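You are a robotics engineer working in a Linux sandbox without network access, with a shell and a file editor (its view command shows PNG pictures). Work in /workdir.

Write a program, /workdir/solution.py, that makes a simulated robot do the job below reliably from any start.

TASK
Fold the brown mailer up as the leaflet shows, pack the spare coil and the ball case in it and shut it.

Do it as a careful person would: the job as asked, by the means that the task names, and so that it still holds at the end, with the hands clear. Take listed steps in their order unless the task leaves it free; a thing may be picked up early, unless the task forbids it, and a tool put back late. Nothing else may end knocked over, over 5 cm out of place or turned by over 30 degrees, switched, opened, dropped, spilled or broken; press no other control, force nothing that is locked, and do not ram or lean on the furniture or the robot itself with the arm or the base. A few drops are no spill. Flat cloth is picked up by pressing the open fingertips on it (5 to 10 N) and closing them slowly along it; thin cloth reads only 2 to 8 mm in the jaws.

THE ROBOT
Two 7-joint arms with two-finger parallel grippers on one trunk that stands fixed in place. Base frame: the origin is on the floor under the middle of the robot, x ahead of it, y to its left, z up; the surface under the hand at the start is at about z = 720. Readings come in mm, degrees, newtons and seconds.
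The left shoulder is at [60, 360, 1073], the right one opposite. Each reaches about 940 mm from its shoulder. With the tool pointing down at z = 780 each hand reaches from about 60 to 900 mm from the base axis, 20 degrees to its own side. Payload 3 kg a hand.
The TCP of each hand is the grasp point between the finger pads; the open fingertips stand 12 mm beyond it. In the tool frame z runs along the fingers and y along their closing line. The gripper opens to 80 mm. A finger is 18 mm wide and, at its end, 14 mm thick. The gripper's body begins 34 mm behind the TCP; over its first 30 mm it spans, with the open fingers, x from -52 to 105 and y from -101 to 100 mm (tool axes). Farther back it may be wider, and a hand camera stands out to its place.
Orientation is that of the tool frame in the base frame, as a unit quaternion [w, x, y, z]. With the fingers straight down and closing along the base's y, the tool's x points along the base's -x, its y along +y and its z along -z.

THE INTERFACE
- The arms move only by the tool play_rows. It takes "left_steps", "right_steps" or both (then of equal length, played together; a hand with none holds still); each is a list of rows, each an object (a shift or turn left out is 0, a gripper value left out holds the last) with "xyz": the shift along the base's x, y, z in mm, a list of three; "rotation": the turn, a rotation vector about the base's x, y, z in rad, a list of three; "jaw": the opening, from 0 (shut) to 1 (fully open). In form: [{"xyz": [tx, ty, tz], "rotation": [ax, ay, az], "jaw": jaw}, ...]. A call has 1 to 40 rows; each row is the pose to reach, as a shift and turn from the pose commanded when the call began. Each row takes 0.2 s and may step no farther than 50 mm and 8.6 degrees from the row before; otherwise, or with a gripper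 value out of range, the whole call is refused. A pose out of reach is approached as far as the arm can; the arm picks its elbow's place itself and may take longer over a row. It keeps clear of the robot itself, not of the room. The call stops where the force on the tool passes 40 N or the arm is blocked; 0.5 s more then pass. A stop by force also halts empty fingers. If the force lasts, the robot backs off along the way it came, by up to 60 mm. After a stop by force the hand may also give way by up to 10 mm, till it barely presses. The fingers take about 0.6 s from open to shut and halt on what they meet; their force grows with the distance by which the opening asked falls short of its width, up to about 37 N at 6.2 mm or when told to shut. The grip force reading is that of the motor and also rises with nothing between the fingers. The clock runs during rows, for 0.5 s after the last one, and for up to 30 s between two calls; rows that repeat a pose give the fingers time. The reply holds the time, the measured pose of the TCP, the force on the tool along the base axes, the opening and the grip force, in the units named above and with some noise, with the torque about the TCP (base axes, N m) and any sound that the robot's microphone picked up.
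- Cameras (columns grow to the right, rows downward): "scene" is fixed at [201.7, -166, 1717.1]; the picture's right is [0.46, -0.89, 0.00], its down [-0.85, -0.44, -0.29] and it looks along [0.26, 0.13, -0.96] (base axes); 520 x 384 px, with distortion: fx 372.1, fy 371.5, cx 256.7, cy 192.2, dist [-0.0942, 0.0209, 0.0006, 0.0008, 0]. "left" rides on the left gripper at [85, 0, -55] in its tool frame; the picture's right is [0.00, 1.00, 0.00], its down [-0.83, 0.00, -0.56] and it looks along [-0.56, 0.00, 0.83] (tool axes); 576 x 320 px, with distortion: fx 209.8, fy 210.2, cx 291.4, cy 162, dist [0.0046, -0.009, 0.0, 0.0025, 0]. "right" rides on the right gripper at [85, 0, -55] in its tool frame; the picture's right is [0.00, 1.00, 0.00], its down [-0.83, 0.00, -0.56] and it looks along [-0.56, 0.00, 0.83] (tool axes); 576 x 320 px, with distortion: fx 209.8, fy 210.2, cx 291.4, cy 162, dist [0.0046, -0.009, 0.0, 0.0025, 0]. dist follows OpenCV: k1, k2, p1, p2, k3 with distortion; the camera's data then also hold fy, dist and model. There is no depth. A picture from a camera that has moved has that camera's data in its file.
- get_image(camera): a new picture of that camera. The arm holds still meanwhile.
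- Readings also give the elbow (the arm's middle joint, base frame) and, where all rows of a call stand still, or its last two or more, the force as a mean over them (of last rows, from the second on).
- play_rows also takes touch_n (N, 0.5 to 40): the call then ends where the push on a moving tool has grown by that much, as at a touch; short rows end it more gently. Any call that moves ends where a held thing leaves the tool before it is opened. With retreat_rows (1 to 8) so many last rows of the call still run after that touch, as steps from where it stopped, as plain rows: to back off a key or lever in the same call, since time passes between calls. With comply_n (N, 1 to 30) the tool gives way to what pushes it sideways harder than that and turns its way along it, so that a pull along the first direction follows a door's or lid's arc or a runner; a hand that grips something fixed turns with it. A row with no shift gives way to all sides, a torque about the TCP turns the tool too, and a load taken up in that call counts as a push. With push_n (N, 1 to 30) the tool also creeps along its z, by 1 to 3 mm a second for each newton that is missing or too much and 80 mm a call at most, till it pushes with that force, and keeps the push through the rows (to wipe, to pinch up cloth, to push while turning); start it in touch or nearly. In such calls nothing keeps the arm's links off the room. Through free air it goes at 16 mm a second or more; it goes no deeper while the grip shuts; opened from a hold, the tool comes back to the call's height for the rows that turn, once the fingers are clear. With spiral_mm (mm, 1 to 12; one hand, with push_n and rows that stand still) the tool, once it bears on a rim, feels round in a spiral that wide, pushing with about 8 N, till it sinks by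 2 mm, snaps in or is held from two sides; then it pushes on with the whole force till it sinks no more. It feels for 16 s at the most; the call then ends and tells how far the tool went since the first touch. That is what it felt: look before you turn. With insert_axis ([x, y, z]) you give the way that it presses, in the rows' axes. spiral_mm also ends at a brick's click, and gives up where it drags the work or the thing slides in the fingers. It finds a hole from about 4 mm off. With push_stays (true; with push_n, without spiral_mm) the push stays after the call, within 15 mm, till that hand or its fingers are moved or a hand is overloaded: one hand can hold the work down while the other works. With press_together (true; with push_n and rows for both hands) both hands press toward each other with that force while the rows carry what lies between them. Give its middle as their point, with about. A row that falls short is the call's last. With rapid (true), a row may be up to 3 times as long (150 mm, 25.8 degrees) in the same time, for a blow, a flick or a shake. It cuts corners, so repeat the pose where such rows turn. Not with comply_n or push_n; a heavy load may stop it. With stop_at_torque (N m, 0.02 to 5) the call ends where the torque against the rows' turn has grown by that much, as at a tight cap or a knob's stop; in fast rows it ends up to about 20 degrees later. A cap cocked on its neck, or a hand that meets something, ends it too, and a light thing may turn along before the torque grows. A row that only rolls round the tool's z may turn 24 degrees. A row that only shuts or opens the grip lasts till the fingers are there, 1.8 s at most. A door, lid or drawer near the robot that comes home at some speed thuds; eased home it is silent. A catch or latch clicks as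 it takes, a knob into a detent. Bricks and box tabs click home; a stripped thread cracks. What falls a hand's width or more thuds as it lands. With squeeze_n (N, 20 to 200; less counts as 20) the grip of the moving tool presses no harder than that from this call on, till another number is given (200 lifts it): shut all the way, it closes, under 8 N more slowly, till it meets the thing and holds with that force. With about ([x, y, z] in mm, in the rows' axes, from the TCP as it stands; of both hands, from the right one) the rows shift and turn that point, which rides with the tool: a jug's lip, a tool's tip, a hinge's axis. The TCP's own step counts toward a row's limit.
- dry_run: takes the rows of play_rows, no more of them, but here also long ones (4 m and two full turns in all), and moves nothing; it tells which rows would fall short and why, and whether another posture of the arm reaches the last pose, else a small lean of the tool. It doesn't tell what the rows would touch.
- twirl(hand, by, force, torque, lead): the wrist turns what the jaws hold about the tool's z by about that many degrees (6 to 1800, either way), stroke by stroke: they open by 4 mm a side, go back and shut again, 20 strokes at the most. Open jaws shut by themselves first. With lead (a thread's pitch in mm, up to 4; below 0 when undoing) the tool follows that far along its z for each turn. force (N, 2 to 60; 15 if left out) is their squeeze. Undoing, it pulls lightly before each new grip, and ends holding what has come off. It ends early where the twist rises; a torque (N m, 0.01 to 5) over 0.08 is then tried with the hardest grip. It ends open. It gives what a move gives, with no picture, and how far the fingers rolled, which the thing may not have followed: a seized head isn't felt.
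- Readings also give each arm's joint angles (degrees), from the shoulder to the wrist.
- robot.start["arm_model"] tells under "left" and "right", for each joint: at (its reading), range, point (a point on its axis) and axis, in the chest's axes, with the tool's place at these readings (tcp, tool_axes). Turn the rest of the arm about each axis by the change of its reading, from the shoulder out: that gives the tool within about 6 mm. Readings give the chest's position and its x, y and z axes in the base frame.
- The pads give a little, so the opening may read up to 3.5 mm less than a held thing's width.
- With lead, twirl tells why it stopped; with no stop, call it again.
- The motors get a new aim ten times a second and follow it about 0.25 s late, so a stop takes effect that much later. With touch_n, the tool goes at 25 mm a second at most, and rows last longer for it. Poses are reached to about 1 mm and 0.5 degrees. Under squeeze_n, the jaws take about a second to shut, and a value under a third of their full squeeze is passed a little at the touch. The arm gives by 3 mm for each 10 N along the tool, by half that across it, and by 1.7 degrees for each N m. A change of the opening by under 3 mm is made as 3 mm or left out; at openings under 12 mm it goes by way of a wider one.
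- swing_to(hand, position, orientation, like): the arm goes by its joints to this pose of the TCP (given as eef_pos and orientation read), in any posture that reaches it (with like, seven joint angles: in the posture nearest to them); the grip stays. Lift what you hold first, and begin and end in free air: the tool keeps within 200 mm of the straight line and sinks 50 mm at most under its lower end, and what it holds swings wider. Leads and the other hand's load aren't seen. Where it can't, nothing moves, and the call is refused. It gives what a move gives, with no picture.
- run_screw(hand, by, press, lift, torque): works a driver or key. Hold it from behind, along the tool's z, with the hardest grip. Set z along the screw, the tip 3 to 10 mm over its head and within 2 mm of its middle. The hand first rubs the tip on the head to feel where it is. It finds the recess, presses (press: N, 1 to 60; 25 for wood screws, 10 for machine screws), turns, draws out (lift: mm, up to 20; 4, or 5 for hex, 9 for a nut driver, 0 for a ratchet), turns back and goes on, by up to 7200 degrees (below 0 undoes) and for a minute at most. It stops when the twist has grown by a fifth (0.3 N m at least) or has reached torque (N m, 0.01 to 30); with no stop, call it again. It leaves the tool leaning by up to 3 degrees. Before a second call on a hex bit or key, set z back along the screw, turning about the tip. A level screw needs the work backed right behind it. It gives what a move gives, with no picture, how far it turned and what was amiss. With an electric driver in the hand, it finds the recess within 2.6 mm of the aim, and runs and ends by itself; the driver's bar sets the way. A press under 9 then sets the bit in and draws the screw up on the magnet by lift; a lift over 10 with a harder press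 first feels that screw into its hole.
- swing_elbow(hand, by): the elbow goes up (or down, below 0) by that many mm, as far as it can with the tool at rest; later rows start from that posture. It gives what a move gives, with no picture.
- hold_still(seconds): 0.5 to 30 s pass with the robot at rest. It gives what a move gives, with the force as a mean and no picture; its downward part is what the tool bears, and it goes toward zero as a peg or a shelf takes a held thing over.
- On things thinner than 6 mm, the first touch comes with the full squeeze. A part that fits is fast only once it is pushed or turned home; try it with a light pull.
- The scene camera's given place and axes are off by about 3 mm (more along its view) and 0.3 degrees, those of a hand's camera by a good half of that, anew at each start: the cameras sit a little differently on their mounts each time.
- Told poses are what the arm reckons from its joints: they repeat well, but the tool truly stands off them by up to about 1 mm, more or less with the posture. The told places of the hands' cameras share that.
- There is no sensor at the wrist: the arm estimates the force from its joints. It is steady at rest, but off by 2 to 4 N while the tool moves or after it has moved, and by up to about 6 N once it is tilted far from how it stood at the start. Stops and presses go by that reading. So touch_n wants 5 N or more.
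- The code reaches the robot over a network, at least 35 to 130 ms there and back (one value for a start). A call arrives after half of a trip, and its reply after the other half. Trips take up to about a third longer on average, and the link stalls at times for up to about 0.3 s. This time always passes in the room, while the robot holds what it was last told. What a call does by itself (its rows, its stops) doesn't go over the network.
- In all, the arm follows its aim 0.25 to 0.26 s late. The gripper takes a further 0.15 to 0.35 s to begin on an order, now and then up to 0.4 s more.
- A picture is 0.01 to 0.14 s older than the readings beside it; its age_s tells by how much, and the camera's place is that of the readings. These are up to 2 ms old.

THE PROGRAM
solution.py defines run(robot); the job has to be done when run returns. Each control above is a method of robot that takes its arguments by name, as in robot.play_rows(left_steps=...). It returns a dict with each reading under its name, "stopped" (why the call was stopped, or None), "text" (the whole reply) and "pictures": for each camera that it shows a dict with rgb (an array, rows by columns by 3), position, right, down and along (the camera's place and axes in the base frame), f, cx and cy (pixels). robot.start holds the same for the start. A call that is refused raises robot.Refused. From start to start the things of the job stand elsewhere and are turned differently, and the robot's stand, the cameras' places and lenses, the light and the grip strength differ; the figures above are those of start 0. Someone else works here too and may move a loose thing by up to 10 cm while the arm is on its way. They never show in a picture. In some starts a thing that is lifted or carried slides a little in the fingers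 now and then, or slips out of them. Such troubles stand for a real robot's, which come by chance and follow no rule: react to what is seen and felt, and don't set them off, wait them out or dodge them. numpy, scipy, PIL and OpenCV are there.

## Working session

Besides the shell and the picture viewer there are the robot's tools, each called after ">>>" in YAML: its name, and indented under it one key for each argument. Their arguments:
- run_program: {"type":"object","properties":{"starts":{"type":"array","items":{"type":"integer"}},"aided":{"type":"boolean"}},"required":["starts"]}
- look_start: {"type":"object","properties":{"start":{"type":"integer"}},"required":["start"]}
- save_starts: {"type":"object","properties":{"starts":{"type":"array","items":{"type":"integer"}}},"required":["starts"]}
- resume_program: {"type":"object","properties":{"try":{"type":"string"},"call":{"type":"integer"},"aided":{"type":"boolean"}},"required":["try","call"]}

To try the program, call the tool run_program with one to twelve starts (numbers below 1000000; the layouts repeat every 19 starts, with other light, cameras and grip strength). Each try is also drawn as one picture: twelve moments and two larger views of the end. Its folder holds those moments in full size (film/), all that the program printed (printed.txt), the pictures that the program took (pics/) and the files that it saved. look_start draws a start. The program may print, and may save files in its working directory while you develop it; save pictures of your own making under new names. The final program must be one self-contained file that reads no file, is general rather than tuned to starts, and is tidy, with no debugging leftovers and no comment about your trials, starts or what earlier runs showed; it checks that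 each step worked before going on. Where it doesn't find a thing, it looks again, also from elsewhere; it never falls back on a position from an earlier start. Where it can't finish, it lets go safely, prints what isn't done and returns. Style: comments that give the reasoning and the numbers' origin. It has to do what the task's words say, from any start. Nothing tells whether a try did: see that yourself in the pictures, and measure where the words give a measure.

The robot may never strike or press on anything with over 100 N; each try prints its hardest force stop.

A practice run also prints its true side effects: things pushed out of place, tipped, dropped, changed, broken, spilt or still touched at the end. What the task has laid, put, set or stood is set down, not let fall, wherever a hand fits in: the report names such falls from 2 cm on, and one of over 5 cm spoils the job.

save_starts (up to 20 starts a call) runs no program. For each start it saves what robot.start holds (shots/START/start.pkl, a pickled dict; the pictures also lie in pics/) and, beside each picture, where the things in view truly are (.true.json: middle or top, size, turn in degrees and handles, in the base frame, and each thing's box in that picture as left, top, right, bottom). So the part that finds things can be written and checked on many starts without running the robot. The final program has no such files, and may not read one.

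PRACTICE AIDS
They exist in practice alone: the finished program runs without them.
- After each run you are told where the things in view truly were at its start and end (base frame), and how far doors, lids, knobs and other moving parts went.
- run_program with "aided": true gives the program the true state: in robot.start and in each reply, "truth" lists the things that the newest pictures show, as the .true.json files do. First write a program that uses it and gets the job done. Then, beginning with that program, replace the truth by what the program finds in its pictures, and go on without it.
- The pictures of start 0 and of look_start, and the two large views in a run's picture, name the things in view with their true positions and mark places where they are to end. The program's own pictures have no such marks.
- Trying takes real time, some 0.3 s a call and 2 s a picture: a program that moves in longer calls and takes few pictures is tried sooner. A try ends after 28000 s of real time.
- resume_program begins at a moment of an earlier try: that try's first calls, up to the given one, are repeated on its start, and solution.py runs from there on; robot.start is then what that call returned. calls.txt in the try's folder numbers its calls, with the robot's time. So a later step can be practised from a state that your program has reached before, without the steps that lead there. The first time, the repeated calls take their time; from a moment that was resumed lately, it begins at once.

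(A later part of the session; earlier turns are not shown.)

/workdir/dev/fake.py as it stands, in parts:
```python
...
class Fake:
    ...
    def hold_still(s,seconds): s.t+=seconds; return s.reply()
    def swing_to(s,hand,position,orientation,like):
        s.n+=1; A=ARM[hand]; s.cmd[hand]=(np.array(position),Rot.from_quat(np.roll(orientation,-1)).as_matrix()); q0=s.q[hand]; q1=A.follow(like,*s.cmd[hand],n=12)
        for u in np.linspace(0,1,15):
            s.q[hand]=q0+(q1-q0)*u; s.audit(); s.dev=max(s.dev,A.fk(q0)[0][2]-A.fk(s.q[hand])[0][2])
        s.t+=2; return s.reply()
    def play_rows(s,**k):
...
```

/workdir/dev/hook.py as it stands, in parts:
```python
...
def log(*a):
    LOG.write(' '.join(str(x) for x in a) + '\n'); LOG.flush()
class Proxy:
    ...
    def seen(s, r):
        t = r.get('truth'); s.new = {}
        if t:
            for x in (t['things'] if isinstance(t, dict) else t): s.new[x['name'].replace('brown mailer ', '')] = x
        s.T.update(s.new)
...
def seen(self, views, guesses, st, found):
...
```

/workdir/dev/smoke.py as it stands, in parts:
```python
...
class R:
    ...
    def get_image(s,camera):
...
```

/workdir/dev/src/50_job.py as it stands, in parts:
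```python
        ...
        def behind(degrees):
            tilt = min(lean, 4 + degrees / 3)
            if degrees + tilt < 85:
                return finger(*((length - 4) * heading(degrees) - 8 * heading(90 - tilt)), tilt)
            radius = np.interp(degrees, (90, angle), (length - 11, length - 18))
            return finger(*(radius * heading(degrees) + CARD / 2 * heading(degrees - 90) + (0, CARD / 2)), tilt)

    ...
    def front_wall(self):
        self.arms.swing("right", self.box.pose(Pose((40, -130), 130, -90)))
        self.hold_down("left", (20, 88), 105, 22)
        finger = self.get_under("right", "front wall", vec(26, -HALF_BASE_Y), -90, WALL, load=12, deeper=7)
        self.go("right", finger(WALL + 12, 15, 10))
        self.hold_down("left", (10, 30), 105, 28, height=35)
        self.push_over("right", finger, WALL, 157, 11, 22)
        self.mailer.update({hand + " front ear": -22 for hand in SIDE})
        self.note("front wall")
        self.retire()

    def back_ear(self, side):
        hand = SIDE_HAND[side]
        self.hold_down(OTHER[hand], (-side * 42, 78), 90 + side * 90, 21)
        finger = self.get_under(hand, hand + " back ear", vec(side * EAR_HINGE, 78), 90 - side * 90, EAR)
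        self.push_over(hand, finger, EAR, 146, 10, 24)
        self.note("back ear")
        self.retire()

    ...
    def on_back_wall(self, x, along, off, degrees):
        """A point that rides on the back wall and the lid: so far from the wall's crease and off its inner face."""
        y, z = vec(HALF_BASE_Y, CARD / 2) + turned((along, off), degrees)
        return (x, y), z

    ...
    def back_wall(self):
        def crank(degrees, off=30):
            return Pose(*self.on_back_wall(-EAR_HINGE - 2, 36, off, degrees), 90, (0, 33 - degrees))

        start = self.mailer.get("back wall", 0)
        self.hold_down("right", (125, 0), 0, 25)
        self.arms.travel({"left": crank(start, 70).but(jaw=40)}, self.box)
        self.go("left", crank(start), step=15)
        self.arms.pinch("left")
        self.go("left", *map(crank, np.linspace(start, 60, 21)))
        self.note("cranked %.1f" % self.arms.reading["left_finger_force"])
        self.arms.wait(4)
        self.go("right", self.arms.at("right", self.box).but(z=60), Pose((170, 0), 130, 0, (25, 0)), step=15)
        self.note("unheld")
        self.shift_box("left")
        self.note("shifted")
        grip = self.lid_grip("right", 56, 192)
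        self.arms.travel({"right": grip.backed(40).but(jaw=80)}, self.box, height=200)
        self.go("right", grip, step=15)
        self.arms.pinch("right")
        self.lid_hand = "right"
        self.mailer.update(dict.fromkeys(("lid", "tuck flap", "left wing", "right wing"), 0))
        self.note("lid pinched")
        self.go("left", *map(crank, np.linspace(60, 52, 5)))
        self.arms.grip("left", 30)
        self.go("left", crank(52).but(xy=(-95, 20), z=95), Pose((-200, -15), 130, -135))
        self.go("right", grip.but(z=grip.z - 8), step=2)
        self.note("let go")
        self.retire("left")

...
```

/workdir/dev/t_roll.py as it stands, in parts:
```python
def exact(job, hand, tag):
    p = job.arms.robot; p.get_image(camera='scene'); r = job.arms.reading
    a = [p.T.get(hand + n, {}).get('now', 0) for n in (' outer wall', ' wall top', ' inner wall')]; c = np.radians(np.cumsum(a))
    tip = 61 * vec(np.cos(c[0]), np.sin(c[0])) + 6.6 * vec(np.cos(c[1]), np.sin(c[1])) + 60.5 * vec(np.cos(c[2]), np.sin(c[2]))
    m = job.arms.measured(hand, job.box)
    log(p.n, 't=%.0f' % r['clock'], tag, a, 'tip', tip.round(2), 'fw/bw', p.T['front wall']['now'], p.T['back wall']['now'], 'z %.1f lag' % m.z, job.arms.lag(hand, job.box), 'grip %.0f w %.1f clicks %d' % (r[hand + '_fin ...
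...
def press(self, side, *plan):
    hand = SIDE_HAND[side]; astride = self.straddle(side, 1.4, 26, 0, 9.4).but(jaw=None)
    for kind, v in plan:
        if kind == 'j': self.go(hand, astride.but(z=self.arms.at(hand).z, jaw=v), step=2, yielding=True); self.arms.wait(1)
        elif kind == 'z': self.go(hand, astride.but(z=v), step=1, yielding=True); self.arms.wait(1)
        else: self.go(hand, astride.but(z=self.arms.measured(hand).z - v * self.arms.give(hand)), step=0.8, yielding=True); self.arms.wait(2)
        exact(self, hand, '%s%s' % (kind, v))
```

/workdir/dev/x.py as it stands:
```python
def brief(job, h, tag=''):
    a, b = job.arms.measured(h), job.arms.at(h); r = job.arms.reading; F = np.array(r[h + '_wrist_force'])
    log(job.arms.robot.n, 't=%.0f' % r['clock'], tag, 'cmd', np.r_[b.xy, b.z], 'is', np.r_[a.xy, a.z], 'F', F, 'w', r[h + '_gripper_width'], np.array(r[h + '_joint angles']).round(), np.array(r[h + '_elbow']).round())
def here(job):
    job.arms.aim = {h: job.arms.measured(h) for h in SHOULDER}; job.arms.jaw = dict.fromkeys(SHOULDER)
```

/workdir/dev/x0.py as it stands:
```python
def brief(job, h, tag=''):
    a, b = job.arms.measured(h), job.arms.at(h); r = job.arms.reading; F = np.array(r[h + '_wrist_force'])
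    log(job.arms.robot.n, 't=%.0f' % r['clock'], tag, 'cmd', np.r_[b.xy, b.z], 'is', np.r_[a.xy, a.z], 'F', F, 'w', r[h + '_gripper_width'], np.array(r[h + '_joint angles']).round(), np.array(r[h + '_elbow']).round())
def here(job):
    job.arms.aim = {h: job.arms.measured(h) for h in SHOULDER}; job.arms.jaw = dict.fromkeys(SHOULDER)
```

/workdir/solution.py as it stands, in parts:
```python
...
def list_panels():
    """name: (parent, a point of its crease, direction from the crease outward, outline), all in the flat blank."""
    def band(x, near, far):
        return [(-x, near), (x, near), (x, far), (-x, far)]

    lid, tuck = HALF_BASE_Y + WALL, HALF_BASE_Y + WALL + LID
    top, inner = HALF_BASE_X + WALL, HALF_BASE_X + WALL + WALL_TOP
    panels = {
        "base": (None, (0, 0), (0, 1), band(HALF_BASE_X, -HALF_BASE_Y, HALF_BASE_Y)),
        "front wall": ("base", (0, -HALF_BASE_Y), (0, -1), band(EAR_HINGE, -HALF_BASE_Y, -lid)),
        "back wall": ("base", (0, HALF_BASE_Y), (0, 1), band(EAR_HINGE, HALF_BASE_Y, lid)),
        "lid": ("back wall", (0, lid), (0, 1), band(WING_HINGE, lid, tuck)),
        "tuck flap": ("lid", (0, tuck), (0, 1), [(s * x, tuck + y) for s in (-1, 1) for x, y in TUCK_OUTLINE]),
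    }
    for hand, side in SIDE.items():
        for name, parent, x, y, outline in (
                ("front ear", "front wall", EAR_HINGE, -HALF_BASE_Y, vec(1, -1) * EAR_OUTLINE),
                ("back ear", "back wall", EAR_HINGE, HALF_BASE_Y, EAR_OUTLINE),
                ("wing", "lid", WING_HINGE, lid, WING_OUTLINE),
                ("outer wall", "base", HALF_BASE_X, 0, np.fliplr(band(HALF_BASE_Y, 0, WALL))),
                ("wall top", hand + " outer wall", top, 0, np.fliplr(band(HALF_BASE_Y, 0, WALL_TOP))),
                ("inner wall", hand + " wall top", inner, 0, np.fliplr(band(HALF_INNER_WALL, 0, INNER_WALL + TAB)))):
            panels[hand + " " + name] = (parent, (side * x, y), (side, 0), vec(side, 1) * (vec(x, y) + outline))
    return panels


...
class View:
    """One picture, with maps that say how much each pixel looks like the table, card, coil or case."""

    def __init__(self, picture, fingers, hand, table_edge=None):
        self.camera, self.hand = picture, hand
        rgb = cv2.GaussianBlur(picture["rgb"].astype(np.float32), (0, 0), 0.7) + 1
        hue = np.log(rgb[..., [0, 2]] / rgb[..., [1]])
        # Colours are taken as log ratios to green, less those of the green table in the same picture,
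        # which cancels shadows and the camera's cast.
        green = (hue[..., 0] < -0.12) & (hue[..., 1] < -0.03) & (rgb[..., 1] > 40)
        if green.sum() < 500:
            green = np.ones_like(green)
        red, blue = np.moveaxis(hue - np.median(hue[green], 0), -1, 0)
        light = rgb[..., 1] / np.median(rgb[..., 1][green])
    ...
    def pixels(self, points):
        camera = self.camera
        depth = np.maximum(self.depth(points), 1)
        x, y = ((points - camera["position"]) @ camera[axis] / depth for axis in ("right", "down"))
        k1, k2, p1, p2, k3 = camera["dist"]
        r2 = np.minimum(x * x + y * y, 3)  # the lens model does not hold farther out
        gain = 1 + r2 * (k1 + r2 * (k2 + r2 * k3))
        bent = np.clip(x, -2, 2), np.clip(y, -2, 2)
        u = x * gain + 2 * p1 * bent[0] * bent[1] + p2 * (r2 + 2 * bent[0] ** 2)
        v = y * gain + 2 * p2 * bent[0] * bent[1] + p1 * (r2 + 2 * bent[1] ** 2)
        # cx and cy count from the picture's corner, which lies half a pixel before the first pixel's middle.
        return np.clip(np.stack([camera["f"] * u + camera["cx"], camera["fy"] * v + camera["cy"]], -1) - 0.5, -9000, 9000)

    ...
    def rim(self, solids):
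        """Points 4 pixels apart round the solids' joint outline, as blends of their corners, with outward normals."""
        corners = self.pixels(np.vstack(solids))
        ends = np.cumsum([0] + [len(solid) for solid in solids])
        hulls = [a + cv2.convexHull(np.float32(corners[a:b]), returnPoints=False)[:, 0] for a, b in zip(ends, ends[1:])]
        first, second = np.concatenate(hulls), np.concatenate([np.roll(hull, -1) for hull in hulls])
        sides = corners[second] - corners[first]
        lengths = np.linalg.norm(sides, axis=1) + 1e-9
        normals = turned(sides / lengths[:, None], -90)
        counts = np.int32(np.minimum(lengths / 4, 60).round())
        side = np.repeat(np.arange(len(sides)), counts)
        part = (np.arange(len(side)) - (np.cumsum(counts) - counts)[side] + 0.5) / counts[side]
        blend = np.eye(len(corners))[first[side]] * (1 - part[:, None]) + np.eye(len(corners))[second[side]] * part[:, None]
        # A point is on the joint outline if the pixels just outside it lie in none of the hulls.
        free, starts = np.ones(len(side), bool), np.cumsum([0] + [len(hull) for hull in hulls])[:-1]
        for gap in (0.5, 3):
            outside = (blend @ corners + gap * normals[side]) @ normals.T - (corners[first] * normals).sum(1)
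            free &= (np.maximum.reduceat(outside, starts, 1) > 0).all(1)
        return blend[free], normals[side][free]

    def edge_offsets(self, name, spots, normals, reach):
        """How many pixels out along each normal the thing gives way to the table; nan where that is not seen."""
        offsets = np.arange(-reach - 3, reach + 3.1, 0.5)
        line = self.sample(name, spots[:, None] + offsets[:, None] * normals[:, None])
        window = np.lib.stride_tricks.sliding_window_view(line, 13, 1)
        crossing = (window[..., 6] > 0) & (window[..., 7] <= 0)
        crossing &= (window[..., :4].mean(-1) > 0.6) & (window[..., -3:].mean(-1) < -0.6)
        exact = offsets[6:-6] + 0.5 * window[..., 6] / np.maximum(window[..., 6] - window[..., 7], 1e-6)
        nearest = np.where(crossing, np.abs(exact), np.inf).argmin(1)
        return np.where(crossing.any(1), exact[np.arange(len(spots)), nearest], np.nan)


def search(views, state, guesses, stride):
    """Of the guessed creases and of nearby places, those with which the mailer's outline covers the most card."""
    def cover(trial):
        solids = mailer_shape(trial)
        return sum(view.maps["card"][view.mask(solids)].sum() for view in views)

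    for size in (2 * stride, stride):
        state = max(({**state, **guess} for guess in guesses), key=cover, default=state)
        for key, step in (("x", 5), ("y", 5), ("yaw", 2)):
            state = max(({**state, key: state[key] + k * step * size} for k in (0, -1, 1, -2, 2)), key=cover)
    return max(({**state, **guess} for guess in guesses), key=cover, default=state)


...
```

```bash
cd /workdir && cp -r dev/src dev/src_before_tidy && cat > dev/src/10_motion.py <<'E'
"""Fold the brown mailer up, pack the ball case and the spare coil in it, and shut it.

The hand cameras find the blank, and the hands slide it to a place between the arms. From then on one hand works a
crease while the other holds the mailer. After each step a model of the mailer is fitted to new pictures, which tells
where it lies and whether the crease has taken; if not, the step is repeated.

Card springs back: a crease that is held for ten seconds keeps about 0.6 of its angle. So a panel that has to stand
by itself is bent to about 150 degrees, while there is still room for that.

Units are mm, degrees, newtons and seconds, and heights count from the table. The mailer's own frame has its origin
in the middle of the base, x toward the right hand's side and y toward the lid. A crease's angle is 0 when flat.
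"""
import re
from collections import namedtuple
from contextlib import suppress
from itertools import takewhile

import cv2
import numpy as np
from scipy.spatial.transform import Rotation

# The robot, from its description.
TABLE = 720.0
SHOULDER = {"left": np.array([60.0, 360.0]), "right": np.array([60.0, -360.0])}
TIP = 12.0  # the fingertips stand this far beyond the TCP
HALF_FINGER = 9.0  # half a finger's width
FINGER = 14.0  # a finger's thickness

SIDE = {"left": -1, "right": 1}  # the sign of x on that hand's side of the mailer
SIDE_HAND = {-1: "left", 1: "right"}
OTHER = {"left": "right", "right": "left"}

# The blank, as measured flat from crease to crease. A hinge is a crease's distance from the blank's middle line.
CARD = 2.8
HALF_BASE_X, HALF_BASE_Y = 88.3, 52.4
WALL, LID, TUCK = 61.0, 102.0, 55.0
WALL_TOP, INNER_WALL, HALF_INNER_WALL, TAB = 6.6, 57.0, 48.5, 3.5
EAR_HINGE, EAR = 85.0, 48.5
WING_HINGE = 77.0
EAR_OUTLINE = ((0, 2.6), (EAR, 2.6), (EAR, 41), (27, 58.4), (0, 58.4))
WING_OUTLINE = ((0, 3), (15, 6), (23, 10), (38, 25), (48, 42), (53, 60), (53, 77), (0, 97))
TUCK_OUTLINE = ((73, 0), (73, 39), (68, 50), (57, TUCK))

# The coil is a disc, and the case is a block of the same height.
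COIL, CASE_LENGTH, CASE_WIDTH, ITEM_HEIGHT = 50.0, 56.0, 40.0, 18.0


class Trouble(Exception):
    """A step did not go as planned."""


def vec(*values):
    return np.array(values, float)


def heading(degrees):
    return vec(np.cos(np.radians(degrees)), np.sin(np.radians(degrees)))


def turned(v, degrees):
    c, s = heading(degrees)
    v = np.asarray(v, float)
    return np.stack([c * v[..., 0] - s * v[..., 1], s * v[..., 0] + c * v[..., 1]], -1)


def wrap(degrees, middle=0.0):
    """The same angle, within half a turn of the middle."""
    return (degrees - middle + 180) % 360 - 180 + middle


def corner_drop(lean):
    """How far the low corner of a leaning fingertip lies below the tip's middle."""
    return HALF_FINGER * np.sin(np.radians(lean))


class Pose:
    """A pose of a hand, in terms that suit work on a table.

    xy and z place the TCP. camera is the bearing of the side that the camera is on; the fingers close across it.
    lean points the way that the wrist leans from upright, and its length is the angle. jaw is an opening to set on
    the way there.
    """

    def __init__(self, xy, z, camera, lean=(0, 0), jaw=None):
        self.xy, self.z, self.camera = np.array(xy, float), float(z), float(camera)
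        self.lean, self.jaw = np.array(lean, float), jaw

    @classmethod
    def of(cls, xy, z, rotation):
        up = -rotation.apply([0, 0, 1])
        angle = np.degrees(np.arccos(np.clip(up[2], -1, 1)))
        lean = up[:2] * angle / max(np.hypot(*up[:2]), 1e-9)
        side = (cls(xy, z, 0, lean).rotation().inv() * rotation).apply([1, 0, 0])
        return cls(xy, z, -np.degrees(np.arctan2(side[1], side[0])), lean)

    def but(self, **changes):
        return Pose(**{**vars(self), **changes})

    def position(self):
        return vec(*self.xy, TABLE + self.z)

    def rotation(self):
        tilt = Rotation.from_rotvec(vec(-self.lean[1], self.lean[0], 0), degrees=True)
        return tilt * Rotation.from_euler("xz", [180, self.camera], degrees=True)

    def backed(self, distance):
        """The pose drawn back along the fingers."""
        back = -distance * self.rotation().apply([0, 0, 1])
        return self.but(xy=self.xy + back[:2], z=self.z + back[2])

    def on_tip(self):
        """The pose that puts the fingertips, not the TCP, at this place."""
        return self.backed(TIP)

    def toward(self, other, part):
        ends = zip((self.xy, self.z, self.camera, self.lean), (other.xy, other.z, other.camera, other.lean))
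        return Pose(*(a + (b - a) * part for a, b in ends), other.jaw)


class Frame:
    """A place and a turn on the table. point and pose lead out of the frame, local and local_pose into it."""

    def __init__(self, xy=(0, 0), yaw=0.0):
        self.xy, self.yaw = np.array(xy, float), float(yaw)

    @classmethod
    def of(cls, state):
        return cls((state["x"], state["y"]), state["yaw"])

    def state(self):
        return {"x": self.xy[0], "y": self.xy[1], "yaw": wrap(self.yaw)}

    def point(self, xy):
        return self.xy + turned(xy, self.yaw)

    def local(self, xy):
        return turned(np.asarray(xy) - self.xy, -self.yaw)

    def pose(self, pose):
        return pose.but(xy=self.point(pose.xy), camera=pose.camera + self.yaw, lean=turned(pose.lean, self.yaw))

    def local_pose(self, pose):
        return pose.but(xy=self.local(pose.xy), camera=pose.camera - self.yaw, lean=turned(pose.lean, -self.yaw))


ROOM = Frame()


class Arms:
    """Leads the hands through lists of poses, and keeps the latest readings and what each hand was last told."""
    MOST_ROWS = 40  # in one call of play_rows

    def __init__(self, robot):
        self.robot, self.reading = robot, robot.start
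        self.aim = {hand: self.measured(hand) for hand in SIDE}
        self.jaw = dict.fromkeys(SIDE)
        self.clicks = 0

    def record(self, reading):
        self.reading = reading
        self.clicks += reading["text"].count("click")

    def measured(self, hand, frame=ROOM):
        x, y, z = self.reading[hand + "_eef_pos"]
        rotation = Rotation.from_quat(np.roll(self.reading[hand + "_orientation"], -1))
        return frame.local_pose(self.in_range(hand, Pose.of((x, y), z - TABLE, rotation)))

    def width(self, hand):
        return self.reading[hand + "_gripper_width"]

    def at(self, hand, frame=ROOM):
        return frame.local_pose(self.aim[hand])

    def lag(self, hand, frame=ROOM):
        """How far the hand is held back from its aim, which is a finer gauge than the force reading."""
        return self.measured(hand, frame).position() - self.at(hand, frame).position()

    def give(self, hand):
        """Millimetres of lag for each newton: 0.4 at a reach of 500. The joints are the springs, so it grows with it."""
        return np.linalg.norm(self.aim[hand].xy - SHOULDER[hand]) / 1250

    @staticmethod
    def mid_wrist(hand, xy):
        """The camera's bearing with the last joint in the middle of its range, which is 164 degrees either way."""
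        dx, dy = xy - SHOULDER[hand]
        return np.degrees(np.arctan2(dy, dx)) - SIDE[hand] * 135

    def in_range(self, hand, pose):
        """The pose with its bearing so written that turning toward it never passes the last joint's stop."""
        return pose.but(camera=wrap(pose.camera, self.mid_wrist(hand, pose.xy)))

    def rows(self, paths, frame, step, turn):
        """The paths cut into rows of at most step mm and turn degrees, with the hands keeping pace."""
        rows = {hand: [] for hand in paths}
        now = {hand: self.aim[hand] for hand in paths}
        for i in range(max(map(len, paths.values()))):
            goal = {hand: self.in_range(hand, frame.pose(path[min(i, len(path) - 1)])) for hand, path in paths.items()}
            count = 1
            for hand in paths:
                a, b = now[hand], goal[hand]
                angle = np.hypot(b.camera - a.camera, np.linalg.norm(b.lean - a.lean))
                count = max(count, np.linalg.norm(b.position() - a.position()) / step, angle / turn)
            count = int(np.ceil(count - 1e-6))
            for hand in paths:
                rows[hand] += [now[hand].toward(goal[hand], k / count) for k in range(1, count + 1)]
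            now = goal
        return rows

    def row(self, hand, pose):
        start = self.aim[hand]
        row = {"xyz": (pose.position() - start.position()).tolist(),
               "rotation": (pose.rotation() * start.rotation().inv()).as_rotvec().tolist()}
        # An order to shut that is given again makes shut fingers open for a moment, so only changes are sent.
        if pose.jaw not in (None, self.jaw[hand]):
            row["jaw"], self.jaw[hand] = pose.jaw / 80, pose.jaw
        return row

    def move(self, paths, frame=ROOM, step=40.0, turn=8.0, knocks=3, yielding=False, **options):
        """Lead each hand through its list of poses. step and turn set the speed: they are made in 0.2 s.

        A fingertip that chatters on something hard can trip the robot's 40 N stop, so the move goes on after up to
        knocks such stops. yielding is for card that is meant to slide between the fingers, which the robot reports
        as a held thing lost.
        """
        passing = "passed its limit|left the tool" if yielding else "passed its limit"
        rows = self.rows(paths, frame, step, turn)
        while any(rows.values()):
            batch = {hand: rows[hand][:self.MOST_ROWS] for hand in rows}
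            steps = {hand + "_steps": [self.row(hand, pose) for pose in batch[hand]] for hand in batch}
            self.record(self.robot.play_rows(**steps, **options))
            stop = self.reading["stopped"]
            if not stop and "out of reach" not in self.reading["text"]:
                for hand in batch:
                    self.aim[hand], rows[hand] = batch[hand][-1].but(jaw=None), rows[hand][self.MOST_ROWS:]
                continue
            # After a stop the robot takes the measured poses of both hands as its aims, which ends any press.
            resting = {hand: [self.aim[hand]] for hand in SIDE if hand not in rows}
            self.aim = {hand: self.measured(hand) for hand in SIDE}
            row = re.search(r"row (\d+).*(%s)" % passing, stop or "")
            if not row or not knocks:
                raise Trouble(stop or "a hand could not reach its place")
            knocks -= 1
            if resting:
                self.move(resting, step=2, knocks=knocks)
            done = max(int(row.group(1)) - 2, 0)  # the arm is a good row behind its aim
            self.jaw.update(dict.fromkeys(rows))
            rows = self.rows({hand: rows[hand][done:] for hand in rows}, ROOM, step, turn)

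    def travel(self, goals, frame=ROOM, height=110.0):
        """Up, across and down again. 110 carries the fingertips well over the mailer's walls."""
        paths = {}
        for hand, goal in goals.items():
            now = self.at(hand, frame)
            paths[hand] = [now.but(z=max(now.z, height)), goal.but(z=max(goal.z, height)), goal]
        self.move(paths, frame)

    def swing(self, hand, pose):
        """Go to a pose by the joints, ending with the elbow up. Rows alone let it drift aside and into the wall."""
        pose = self.in_range(hand, pose.but(jaw=None))
        dx, dy = pose.xy - SHOULDER[hand]
        # The joint angles of an upright arm with its fingers down. Each 7 mm below 330 pitch it by a degree.
        pitch = (330 - pose.z) / 7
        roll = -45 - SIDE[hand] * (pose.camera - self.mid_wrist(hand, pose.xy))
        upright = vec(SIDE[hand] * np.degrees(np.arctan2(dy, dx)), pitch - 10, 0, 137, 0, 57 - pitch, roll)
        self.record(self.robot.swing_to(hand=hand, position=pose.position().tolist(), like=upright.tolist(),
                                        orientation=np.roll(pose.rotation().as_quat(), 1).tolist()))
        self.aim[hand] = self.measured(hand) if self.reading["stopped"] else pose

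    def grip(self, hand, jaw, **options):
        """Set the opening, and return what it came to."""
        self.move({hand: [self.aim[hand].but(jaw=jaw)]}, **options)
        return self.width(hand)

    def pinch(self, hand, force=200):
        """Shut the fingers on a sheet of card, which reads 2 to 3 mm. A force of 200 means all that they have."""
        if self.grip(hand, 0, squeeze_n=force) < 1:
            raise Trouble("there is no card between the fingers")

    def wait(self, seconds):
        self.record(self.robot.hold_still(seconds=seconds))

    def snapshot(self, hand):
        """What a View is made from: a picture from the hand's camera, where its fingers were, and the hand."""
        picture = self.robot.get_image(camera=hand)["pictures"][hand]
        return picture, finger_shape(self.measured(hand), self.width(hand)), hand
E
cat > dev/src/20_vision.py <<'E'


# Shapes. A shape is a list of convex solids, each given by its corners in the room. A state is a dict of x, y and yaw,
# and for the mailer also of the angle of each crease, under the name of the panel that hangs on it.

def list_panels():
    """name: (parent, a point of its crease, direction from the crease outward, outline), all in the flat blank."""
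    def band(x, near, far):
        return [(-x, near), (x, near), (x, far), (-x, far)]

    def side_band(y, width):
        return np.fliplr(band(y, 0, width))

    lid, tuck = HALF_BASE_Y + WALL, HALF_BASE_Y + WALL + LID
    top, inner = HALF_BASE_X + WALL, HALF_BASE_X + WALL + WALL_TOP
    panels = {
        "base": (None, (0, 0), (0, 1), band(HALF_BASE_X, -HALF_BASE_Y, HALF_BASE_Y)),
        "front wall": ("base", (0, -HALF_BASE_Y), (0, -1), band(EAR_HINGE, -HALF_BASE_Y, -lid)),
        "back wall": ("base", (0, HALF_BASE_Y), (0, 1), band(EAR_HINGE, HALF_BASE_Y, lid)),
        "lid": ("back wall", (0, lid), (0, 1), band(WING_HINGE, lid, tuck)),
        "tuck flap": ("lid", (0, tuck), (0, 1), [(s * x, tuck + y) for s in (-1, 1) for x, y in TUCK_OUTLINE]),
    }
    for hand, side in SIDE.items():
        for name, parent, x, y, outline in (
                ("front ear", "front wall", EAR_HINGE, -HALF_BASE_Y, vec(1, -1) * EAR_OUTLINE),
                ("back ear", "back wall", EAR_HINGE, HALF_BASE_Y, EAR_OUTLINE),
                ("wing", "lid", WING_HINGE, lid, WING_OUTLINE),
                ("outer wall", "base", HALF_BASE_X, 0, side_band(HALF_BASE_Y, WALL)),
                ("wall top", hand + " outer wall", top, 0, side_band(HALF_BASE_Y, WALL_TOP)),
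                ("inner wall", hand + " wall top", inner, 0, side_band(HALF_INNER_WALL, INNER_WALL + TAB))):
            panels[hand + " " + name] = (parent, (side * x, y), (side, 0), vec(side, 1) * (vec(x, y) + outline))
    return panels


PANELS = list_panels()
CREASES = list(PANELS)[1:]


def prism(outline, low, high):
    return np.array([(x, y, z) for z in (low, high) for x, y in outline])


def rectangle(length, width):
    return [(x * length / 2, y * width / 2) for x, y in ((-1, -1), (1, -1), (1, 1), (-1, 1))]


def set_on_table(solids, state):
    frame = Frame.of(state)
    return [np.column_stack([frame.point(solid[:, :2]), TABLE + solid[:, 2]]) for solid in solids]


def mailer_shape(state):
    """Every panel, turned about its own crease and carried along by its parent."""
    motions, solids = {None: np.eye(4)}, []
    for name, (parent, (x, y), (dx, dy), outline) in PANELS.items():
        fold, pivot = np.eye(4), vec(x, y, CARD / 2)
        fold[:3, :3] = cv2.Rodrigues(np.radians(state.get(name, 0)) * vec(dy, -dx, 0))[0]
        fold[:3, 3] = pivot - fold[:3, :3] @ pivot
        motion = motions[name] = motions[parent] @ fold
        solids.append(prism(outline, 0, CARD) @ motion[:3, :3].T + motion[:3, 3])
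    return set_on_table(solids, state)


def coil_shape(state):
    return set_on_table([prism([COIL / 2 * heading(a) for a in range(0, 360, 20)], 0, ITEM_HEIGHT)], state)


def case_shape(state):
    return set_on_table([prism(rectangle(CASE_LENGTH, CASE_WIDTH), 0, ITEM_HEIGHT)], state)


def finger_shape(pose, opening):
    """The two fingers of a hand, 2 mm too large all round. They slant outward toward the gripper's body."""
    profile = ((-2, 14), (17, 14), (-2, -10), (32, -28), (15, -36))
    corners = np.array([(x, opening / 2 + y, z) for x in (-11, 11) for y, z in profile])
    return [pose.position() + pose.rotation().apply(corners * (1, side, 1)) for side in (-1, 1)]


# Pictures.

class View:
    """One picture, with maps that say how much each pixel looks like the table, card, coil or case.

    The maps "card" and "thing" run from -1 on the table to 1 on the thing, so that an edge is where they cross 0.
    Where nothing can be told they are 0.
    """

    def __init__(self, picture, fingers, hand, table_edge=None):
        self.camera, self.hand = picture, hand
        rgb = cv2.GaussianBlur(picture["rgb"].astype(np.float32), (0, 0), 0.7) + 1
        # Colours are taken as log ratios to green, less those of the green table in the same picture,
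        # which cancels shadows and the camera's cast.
        hue = np.log(rgb[..., [0, 2]] / rgb[..., [1]])
        green = (hue[..., 0] < -0.12) & (hue[..., 1] < -0.03) & (rgb[..., 1] > 40)
        if green.sum() < 500:
            green = np.ones_like(green)
        red, blue = np.moveaxis(hue - np.median(hue[green], 0), -1, 0)
        light = rgb[..., 1] / np.median(rgb[..., 1][green])
        # On that scale card is (0.36, -0.135), grey is (0.21, 0.13) and the case's orange has a red above 0.7.
        # The coil is a grey darker than the table, and the case's label a lighter one.
        self.maps = {
            "table": np.clip(2 - np.hypot(red, blue) / 0.07, 0, 1),
            "card": np.clip(5.26 * red - 0.8 * blue - 1, -1, 1) * (red < 0.7),
            "coil": np.clip((0.8 - light) / 0.15, 0, 1) * np.clip(blue / 0.04, 0, 1) * (red < 0.4),
            "case": np.clip(np.maximum((red - 0.5) / 0.2, (light - 1.1) / 0.15 * (blue > 0)), 0, 1),
            "thing": np.clip(np.hypot(red, blue) / 0.13 - 1, -1, 1),
        }
        for values in self.maps.values():
            values[self.mask(fingers)] = 0
        if table_edge:
            # The floor is as brown as the card, so whatever shows beyond the table's front edge counts for nothing.
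            floor = np.array([(table_edge - x, y, TABLE) for x in (0, 60, 400) for y in range(-1000, 1001, 50)])
            self.maps["card"][self.mask([floor[self.depth(floor) > 50]])] = 0

    def depth(self, points):
        return (points - self.camera["position"]) @ self.camera["along"]

    def pixels(self, points):
        """Where points of the room show, by OpenCV's lens model."""
        camera = self.camera
        depth = np.maximum(self.depth(points), 1)
        x, y = ((points - camera["position"]) @ camera[axis] / depth for axis in ("right", "down"))
        k1, k2, p1, p2, k3 = camera["dist"]
        # The model does not hold far outside the picture, so its terms are bounded there.
        r2, bx, by = np.minimum(x * x + y * y, 3), np.clip(x, -2, 2), np.clip(y, -2, 2)
        gain = 1 + r2 * (k1 + r2 * (k2 + r2 * k3))
        u = camera["cx"] + camera["f"] * (x * gain + 2 * p1 * bx * by + p2 * (r2 + 2 * bx ** 2))
        v = camera["cy"] + camera["fy"] * (y * gain + 2 * p2 * bx * by + p1 * (r2 + 2 * by ** 2))
        # cx and cy count from the picture's corner, which lies half a pixel before the first pixel's middle.
        return np.clip(np.stack([u, v], -1) - 0.5, -9000, 9000)

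    def sample(self, name, pixels):
        if not pixels.size:
            return pixels[..., 0]
        return cv2.remap(self.maps[name], pixels.astype(np.float32), None, cv2.INTER_LINEAR)

    def mask(self, solids):
        return filled(self.maps["card"].shape, [self.pixels(solid) for solid in solids if len(solid)]) > 0

    def rim(self, solids):
        """Points 4 pixels apart round the solids' joint outline, as blends of their corners, with outward normals."""
        corners = self.pixels(np.vstack(solids))
        ends = np.cumsum([0] + [len(solid) for solid in solids])
        hulls = [a + cv2.convexHull(np.float32(corners[a:b]), returnPoints=False)[:, 0] for a, b in zip(ends, ends[1:])]
        first, second = np.concatenate(hulls), np.concatenate([np.roll(hull, -1) for hull in hulls])
        sides = corners[second] - corners[first]
        lengths = np.linalg.norm(sides, axis=1) + 1e-9
        normals = turned(sides / lengths[:, None], -90)
        counts = np.int32(np.minimum(lengths / 4, 60).round())
        side = np.repeat(np.arange(len(sides)), counts)
        part = ((np.arange(len(side)) - (np.cumsum(counts) - counts)[side] + 0.5) / counts[side])[:, None]
        unit = np.eye(len(corners))
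        blend = unit[first[side]] * (1 - part) + unit[second[side]] * part
        # A point is on the joint outline if the pixels just outside it lie in none of the hulls.
        free, starts = np.ones(len(side), bool), np.cumsum([0] + [len(hull) for hull in hulls])[:-1]
        for gap in (0.5, 3):
            outside = (blend @ corners + gap * normals[side]) @ normals.T - (corners[first] * normals).sum(1)
            free &= (np.maximum.reduceat(outside, starts, 1) > 0).all(1)
        return blend[free], normals[side][free]

    def edge_offsets(self, name, spots, normals, reach):
        """How many pixels out along each normal the thing gives way to the table; nan where that is not seen."""
        offsets = np.arange(-reach - 3, reach + 3.1, 0.5)
        line = self.sample(name, spots[:, None] + offsets[:, None] * normals[:, None])
        # An edge is a crossing of 0 with the thing plain to see 3 pixels before it, and the table 3 pixels behind.
        window = np.lib.stride_tricks.sliding_window_view(line, 13, 1)
        crossing = (window[..., 6] > 0) & (window[..., 7] <= 0)
        crossing &= (window[..., :4].mean(-1) > 0.6) & (window[..., -3:].mean(-1) < -0.6)
        exact = offsets[6:-6] + 0.5 * window[..., 6] / np.maximum(window[..., 6] - window[..., 7], 1e-6)
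        nearest = np.where(crossing, np.abs(exact), np.inf).argmin(1)
        return np.where(crossing.any(1), exact[np.arange(len(spots)), nearest], np.nan)


def filled(size, point_sets):
    """A mask with the hull of each set of (column, row) points filled, to a sixteenth of a pixel."""
    mask = np.zeros(size, np.uint8)
    for points in point_sets:
        cv2.fillConvexPoly(mask, cv2.convexHull(np.int32(points * 16)), 1, shift=4)
    return mask


def search(views, state, guesses, stride):
    """Of the guessed creases and of nearby places, those with which the mailer's outline covers the most card.

    It looks up to 30 mm and 12 degrees away for each unit of stride.
    """
    def cover(trial):
        solids = mailer_shape(trial)
        return sum(view.maps["card"][view.mask(solids)].sum() for view in views)

    for size in (2 * stride, stride):
        state = max(({**state, **guess} for guess in guesses), key=cover, default=state)
        for key, step in (("x", 5), ("y", 5), ("yaw", 2)):
            state = max(({**state, key: state[key] + k * step * size} for k in (0, -1, 1, -2, 2)), key=cover)
    return max(({**state, **guess} for guess in guesses), key=cover, default=state)


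def refine(views, name, shape, state, spread):
    """Least-squares fit of a shape's outline to the edges in the named map of each view.

    spread names the values to fit, and how far each may be expected to be off. Returns the new state, and the part
    of the visible outline that has an edge within 1.5 pixels.
    """
    def corners(view, state):
        return view.pixels(np.vstack(shape(state))) + [state.get((view.hand, axis), 0) for axis in "uv"]

    keys, start = list(spread), state
    pull = np.diag(1 / vec(*spread.values()) ** 2)
    for reach in (12, 8, 5, 4, 4):  # pixels, fewer as the fit closes in
        slopes, errors, in_sight = [], [], 0
        for view in views:
            blend, normals = view.rim(shape(state))
            spots = blend @ corners(view, state)
            nudged = [blend @ corners(view, {**state, key: state[key] + 1}) for key in keys]
            slopes.append(((nudged - spots) * normals).sum(-1).T)
            errors.append(view.edge_offsets(name, spots, normals, reach))
            either_side = view.sample(name, spots[:, None] + vec(-4, 4)[:, None] * normals[:, None])
            in_sight += (np.abs(either_side).min(1) > 0.6).sum()
        slopes, errors = np.vstack(slopes), np.concatenate(errors)
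        found = np.isfinite(errors)
        slopes, errors = slopes[found], errors[found]
        back = vec(*(start[key] - state[key] for key in keys))
        change = np.zeros(len(pull))
        for _ in range(4):  # edges that do not agree with the rest weigh less each time
            weighted = slopes.T / (1 + ((errors - slopes @ change) / (reach / 4)) ** 2)
            change = np.linalg.solve(weighted @ slopes + pull, weighted @ errors + pull @ back)
        state = {**state, **{key: state[key] + step for key, step in zip(keys, change)}}
    return state, (np.abs(errors - slopes @ change) < 1.5).sum() / max(in_sight, 20)
E
cat > dev/src/30_survey.py <<'E'


class Plan:
    """The table as seen from above, as far as the arms reach, put together from the maps of several views."""
    CELL = 5
    X, Y = np.mgrid[100:1200:CELL, -700:700:CELL]

    def __init__(self, views):
        points = np.dstack([self.X, self.Y, np.full(self.X.shape, TABLE)])
        spots = [view.pixels(points) for view in views]
        self.maps = {name: np.max([view.sample(name, at) for view, at in zip(views, spots)], 0).clip(0, 1)
                     for name in views[0].maps}
        self.ground = self.maps["table"]

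    def drawn(self, solids):
        return filled(self.X.shape, [(solid[:, 1::-1] - (self.Y[0, 0], self.X[0, 0])) / self.CELL for solid in solids])

    def at(self, values, xy):
        return values.flat[np.argmin(np.hypot(self.X - xy[0], self.Y - xy[1]))]

    def distance(self, mask):
        return cv2.distanceTransform(np.uint8(mask == 0), cv2.DIST_L2, 5) * self.CELL

    def add_ground(self, solids):
        """Let the blank count as ground, since things may lie against it or on it."""
        self.ground = np.maximum(self.ground, self.maps["card"] * self.drawn(solids))

    def front_edge(self):
        """The nearest x at which a hand's breadth of table shows."""
        return self.X[np.argmax((self.maps["table"] > 0.5).sum(1) * self.CELL > 100), 0]

    def obstacles(self, edge):
        """Where something 85 mm broad, more than the coil or the case, hides the ground: leaflet, spool or wall."""
        hidden = (self.maps["thing"] > 0.5) & (self.ground < 0.5) & (self.X > edge)
        return cv2.morphologyEx(np.uint8(hidden), cv2.MORPH_OPEN, np.ones((17, 17))) > 0

    def find(self, name, shape, turns, edge):
        """Where the shape shows its colour and has ground 10 to 25 mm round it. Returns a state and a score up to 1."""
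        # What hangs over the table's edge cannot be told from the floor, so it gets a middling score.
        colour, ground = (np.where(self.X < edge, np.float32(0.6), values)
                          for values in (self.maps[name] * (1 - self.ground), self.ground))
        row, column = np.array(self.X.shape) // 2
        best = (-np.inf,)
        for yaw in turns:
            inside = self.drawn(shape({"x": self.X[row, 0], "y": self.Y[0, column], "yaw": yaw}))
            ring = cv2.dilate(inside, np.ones((11, 11))) - cv2.dilate(inside, np.ones((5, 5)))
            left, top, width, height = cv2.boundingRect(ring)
            score = np.prod([
                cv2.filter2D(values, -1, np.float32(part[top:top + height, left:left + width] / part.sum()),
                             anchor=(int(column - left), int(row - top)), borderType=cv2.BORDER_CONSTANT)
                for values, part in ((colour, cv2.erode(inside, np.ones((3, 3)))), (ground, ring))], 0)
            best = max(best, (score.max(), self.X.flat[score.argmax()], self.Y.flat[score.argmax()], yaw))
        return dict(zip(("x", "y", "yaw"), map(float, best[1:]))), best[0]
E
cat dev/fake.py; grep -n "frame_of\|snapshot" dev/hook.py dev/x0.py dev/see.py dev/resid.py | cut -c1-140
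```

```text
"""offline stand-in: kinematics only. usage: python3 dev/fake.py X,X Y YAW stage..."""
import pickle,sys,glob,numpy as np
sys.path.insert(0,'dev'); from kin import Arm; import model
from scipy.spatial.transform import Rotation as Rot
st=pickle.load(open('shots/7/start.pkl','rb')); ARM={h:Arm(st,h) for h in('left','right')}
RAD={'fore':51,'hub':51,'plate':48,'l6':51,'l7':51,'palm':36,'cam':30,'fing':14}
def segs(h,q):
    t,R,P,A=ARM[h].fk(q); z=R[:,2]
    M=np.array([A[4],-A[5]]).T; s=np.linalg.lstsq(M,P[5]-P[4],rcond=None)[0]; W=P[4]+A[4]*s[0]
    top=t+z*((W-t)@z); f=A[4]*np.sign(A[4]@(W-P[3])); a=A[5]*(1 if h=='right' else -1)
    return {'fore':(W-384*f,W-200*f),'hub':(W,W+85*a),'plate':(W+75*a,W-200*f+20*a),'l6':(W,top),'l7':(top-z*30,t-z*125),'palm':(t-z*65-R[:,1]*70,t-z*65+R[:,1]*70),'cam':(t-z*65-R[:,0]*25,t-z*65+R[:,0]*82),'fing':(t,t-z*40)},P[3]
U=np.linspace(0,1,14)[:,None]
def cloud(h,q):
    S,E=segs(h,q); return np.vstack([a+(b-a)*U for a,b in S.values()]),np.repeat([RAD[k] for k in S],14),[k for k in S for _ in range(14)],E
import os; V=os.environ.get('V'); np.set_printoptions(precision=0,suppress=True,linewidth=200)
class Fake:
    C=None; foot=1000
    class Refused(Exception): pass
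    def __init__(s):
        s.q={h:np.array(st[h+'_joint angles']) for h in ARM}; s.cmd={h:ARM[h].fk(s.q[h])[:2] for h in ARM}; s.n=0; s.t=0; s.w={h:80 for h in ARM}; s.start=s.reply(); s.reset()
    def reset(s): s.worst=(999,); s.lim=(999,); s.elb=(0,); s.far=(999,); s.err=0; s.low={}; s.q3=0; s.dev=0; s.wall=0
    def reply(s):
        r={'stopped':None,'text':'','clock':s.t}
        for h in ARM:
            p,R=s.cmd[h]; r[h+'_eef_pos']=[p[0],p[1],max(p[2],732.3)]; r[h+'_orientation']=np.roll(Rot.from_matrix(R).as_quat(),1); r[h+'_gripper_width']=max(s.w[h],2.8); r[h+'_wrist_force']=[0,0,15]; r[h+'_joint angles']=s.q[h]
        return r
    def hold_still(s,seconds): s.t+=seconds; return s.reply()
    def swing_to(s,hand,position,orientation,like):
        s.n+=1; A=ARM[hand]; s.cmd[hand]=(np.array(position),Rot.from_quat(np.roll(orientation,-1)).as_matrix()); q0=s.q[hand]; q1=A.follow(like,*s.cmd[hand],n=12)
        for u in np.linspace(0,1,15):
            s.q[hand]=q0+(q1-q0)*u; s.audit(); s.dev=max(s.dev,A.fk(q0)[0][2]-A.fk(s.q[hand])[0][2])
        s.t+=2; return s.reply()
    def play_rows(s,**k):
        s.n+=1; base=dict(s.cmd); hs=[h for h in ARM if h+'_steps' in k]; N=len(k[hs[0]+'_steps']); s.t+=N*.2+.6
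        for i in range(N):
            for h in hs:
                r=k[h+'_steps'][i]; p=base[h][0]+r['xyz']; R=Rot.from_rotvec(r['rotation']).as_matrix()@base[h][1]
                s.cmd[h]=(p,R); s.q[h]=ARM[h].follow(s.q[h],p,R); s.w[h]=r.get('jaw',s.w[h]/80)*80
                s.err=max(s.err,np.linalg.norm(ARM[h].fk(s.q[h])[0]-p)); s.q3=max(s.q3,abs(s.q[h][2]))
                m=np.minimum(s.q[h]-ARM[h].lim[:,0],ARM[h].lim[:,1]-s.q[h]); s.lim=min(s.lim,(round(m.min()),h[0]+'q%d'%(m.argmin()+1),s.n))
                if s.C:
                    Y=Rot.from_euler('z',-s.job.box.yaw,degrees=True).as_matrix()
                    for k_,v in model.gaps(Y@(p-[*s.job.box.xy,720]),Y@R,s.w[h],s.C).items():
                        k_=h[0]+':'+k_[0]+'/'+k_[1]; s.low[k_]=min(s.low.get(k_,(999,)),(round(v),s.n,i+1))
            s.audit()
        if V: print('  ',s.n,*['%s %s %.0f %s'%(h[0],s.job.box.local(s.cmd[h][0][:2]),s.cmd[h][0][2]-720,s.q[h]) for h in hs])
        return s.reply()
    def audit(s):
            (a,ra,na,_),(b,rb,nb,E)=cloud('left',s.q['left']),cloud('right',s.q['right'])
            D=np.linalg.norm(a[:,None]-b[None],axis=2)-ra[:,None]-rb[None]; u,v=np.unravel_index(D.argmin(),D.shape)
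            s.worst=min(s.worst,(round(D.min()),na[u]+'/'+nb[v],s.n)); s.elb=min(s.elb,(round(E[1]),s.n)); s.wall=min(s.wall,round((b[:,1]-rb).min()))
            for c,r_,n_ in((a,ra,na),(b,rb,nb)):
                d=(s.foot+.72*(np.minimum(c[:,2],990)-720)-c[:,0])*.81-r_+np.maximum(c[:,2]-990,0)*.8; s.far=min(s.far,(round(d.min()),n_[d.argmin()],s.n))
    def line(s): return ('gap%s lim%s elb%s wall%d leaf%s q3 %.0f dev%.0f%s'%(s.worst,s.lim,s.elb,s.wall,s.far,s.q3,s.dev,' ERR%.0f'%s.err*int(s.err>1))).replace("'",'').replace(', ',',')
def load():
    G={}; exec(''.join(open(f).read() for f in sorted(glob.glob('dev/src/*.py'))).replace('while lag < load:','while reach > length - 6:').replace('if not lifted:','if False:')+open('dev/x.py').read()+'\nlog=brief=true_frame=lambda *a:0',G); return G
def fresh(G,x,y,yaw,foot=1000):
    f=Fake(); job=G['Job'](f); f.foot=job.foot=foot; f.job=job; job.mailer=dict(x=x,y=y,yaw=yaw); job.look=job.note=lambda *a,**k:None; return f,job
def check(x,y,yaw,stages,G=None):
    G=G or load(); f,job=fresh(G,x,y,yaw,x+295); job.laid_out=True; job.edge=250 if x<530 else 450; job.retire(); out=[]
    for s in stages:
        if s[0]=='@':
            a={k:float(v) for k,v in (x.split('=') for x in s[1:].split() if '=' in x)}; skip=[x[1:] for x in s[1:].split() if x[0]=='-']
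            f.C={n:P for n,P in model.cloud(a).items() if P[:,2].max()>4 and n not in skip}; continue
        f.reset(); t=f.t; exec(s,G,{'job':job}); out.append('%-22s %s t%.0f'%(s.replace('job.','')[:22],f.line(),f.t-t)+''.join('\n     %s %s'%(k,v) for k,v in sorted(f.low.items(),key=lambda t:t[1])[:7] if v[0]<5))
    return out
if __name__=='__main__':
    G=load()
    for x in sys.argv[1].split(','):
        print('base x',x); print('\n'.join(check(float(x),float(sys.argv[2]),float(sys.argv[3]),sys.argv[4:],G)))
dev/hook.py:41:_snap = Job.snapshot
dev/hook.py:42:def snapshot(self, hand):
dev/hook.py:44:Job.snapshot = snapshot
dev/hook.py:53:    if m: s += ' err(%.1f %.1f %.1f)' % (*frame_of(st).local(m['centre'][:2]), wrap(m['yaw'] - st['yaw']))
```

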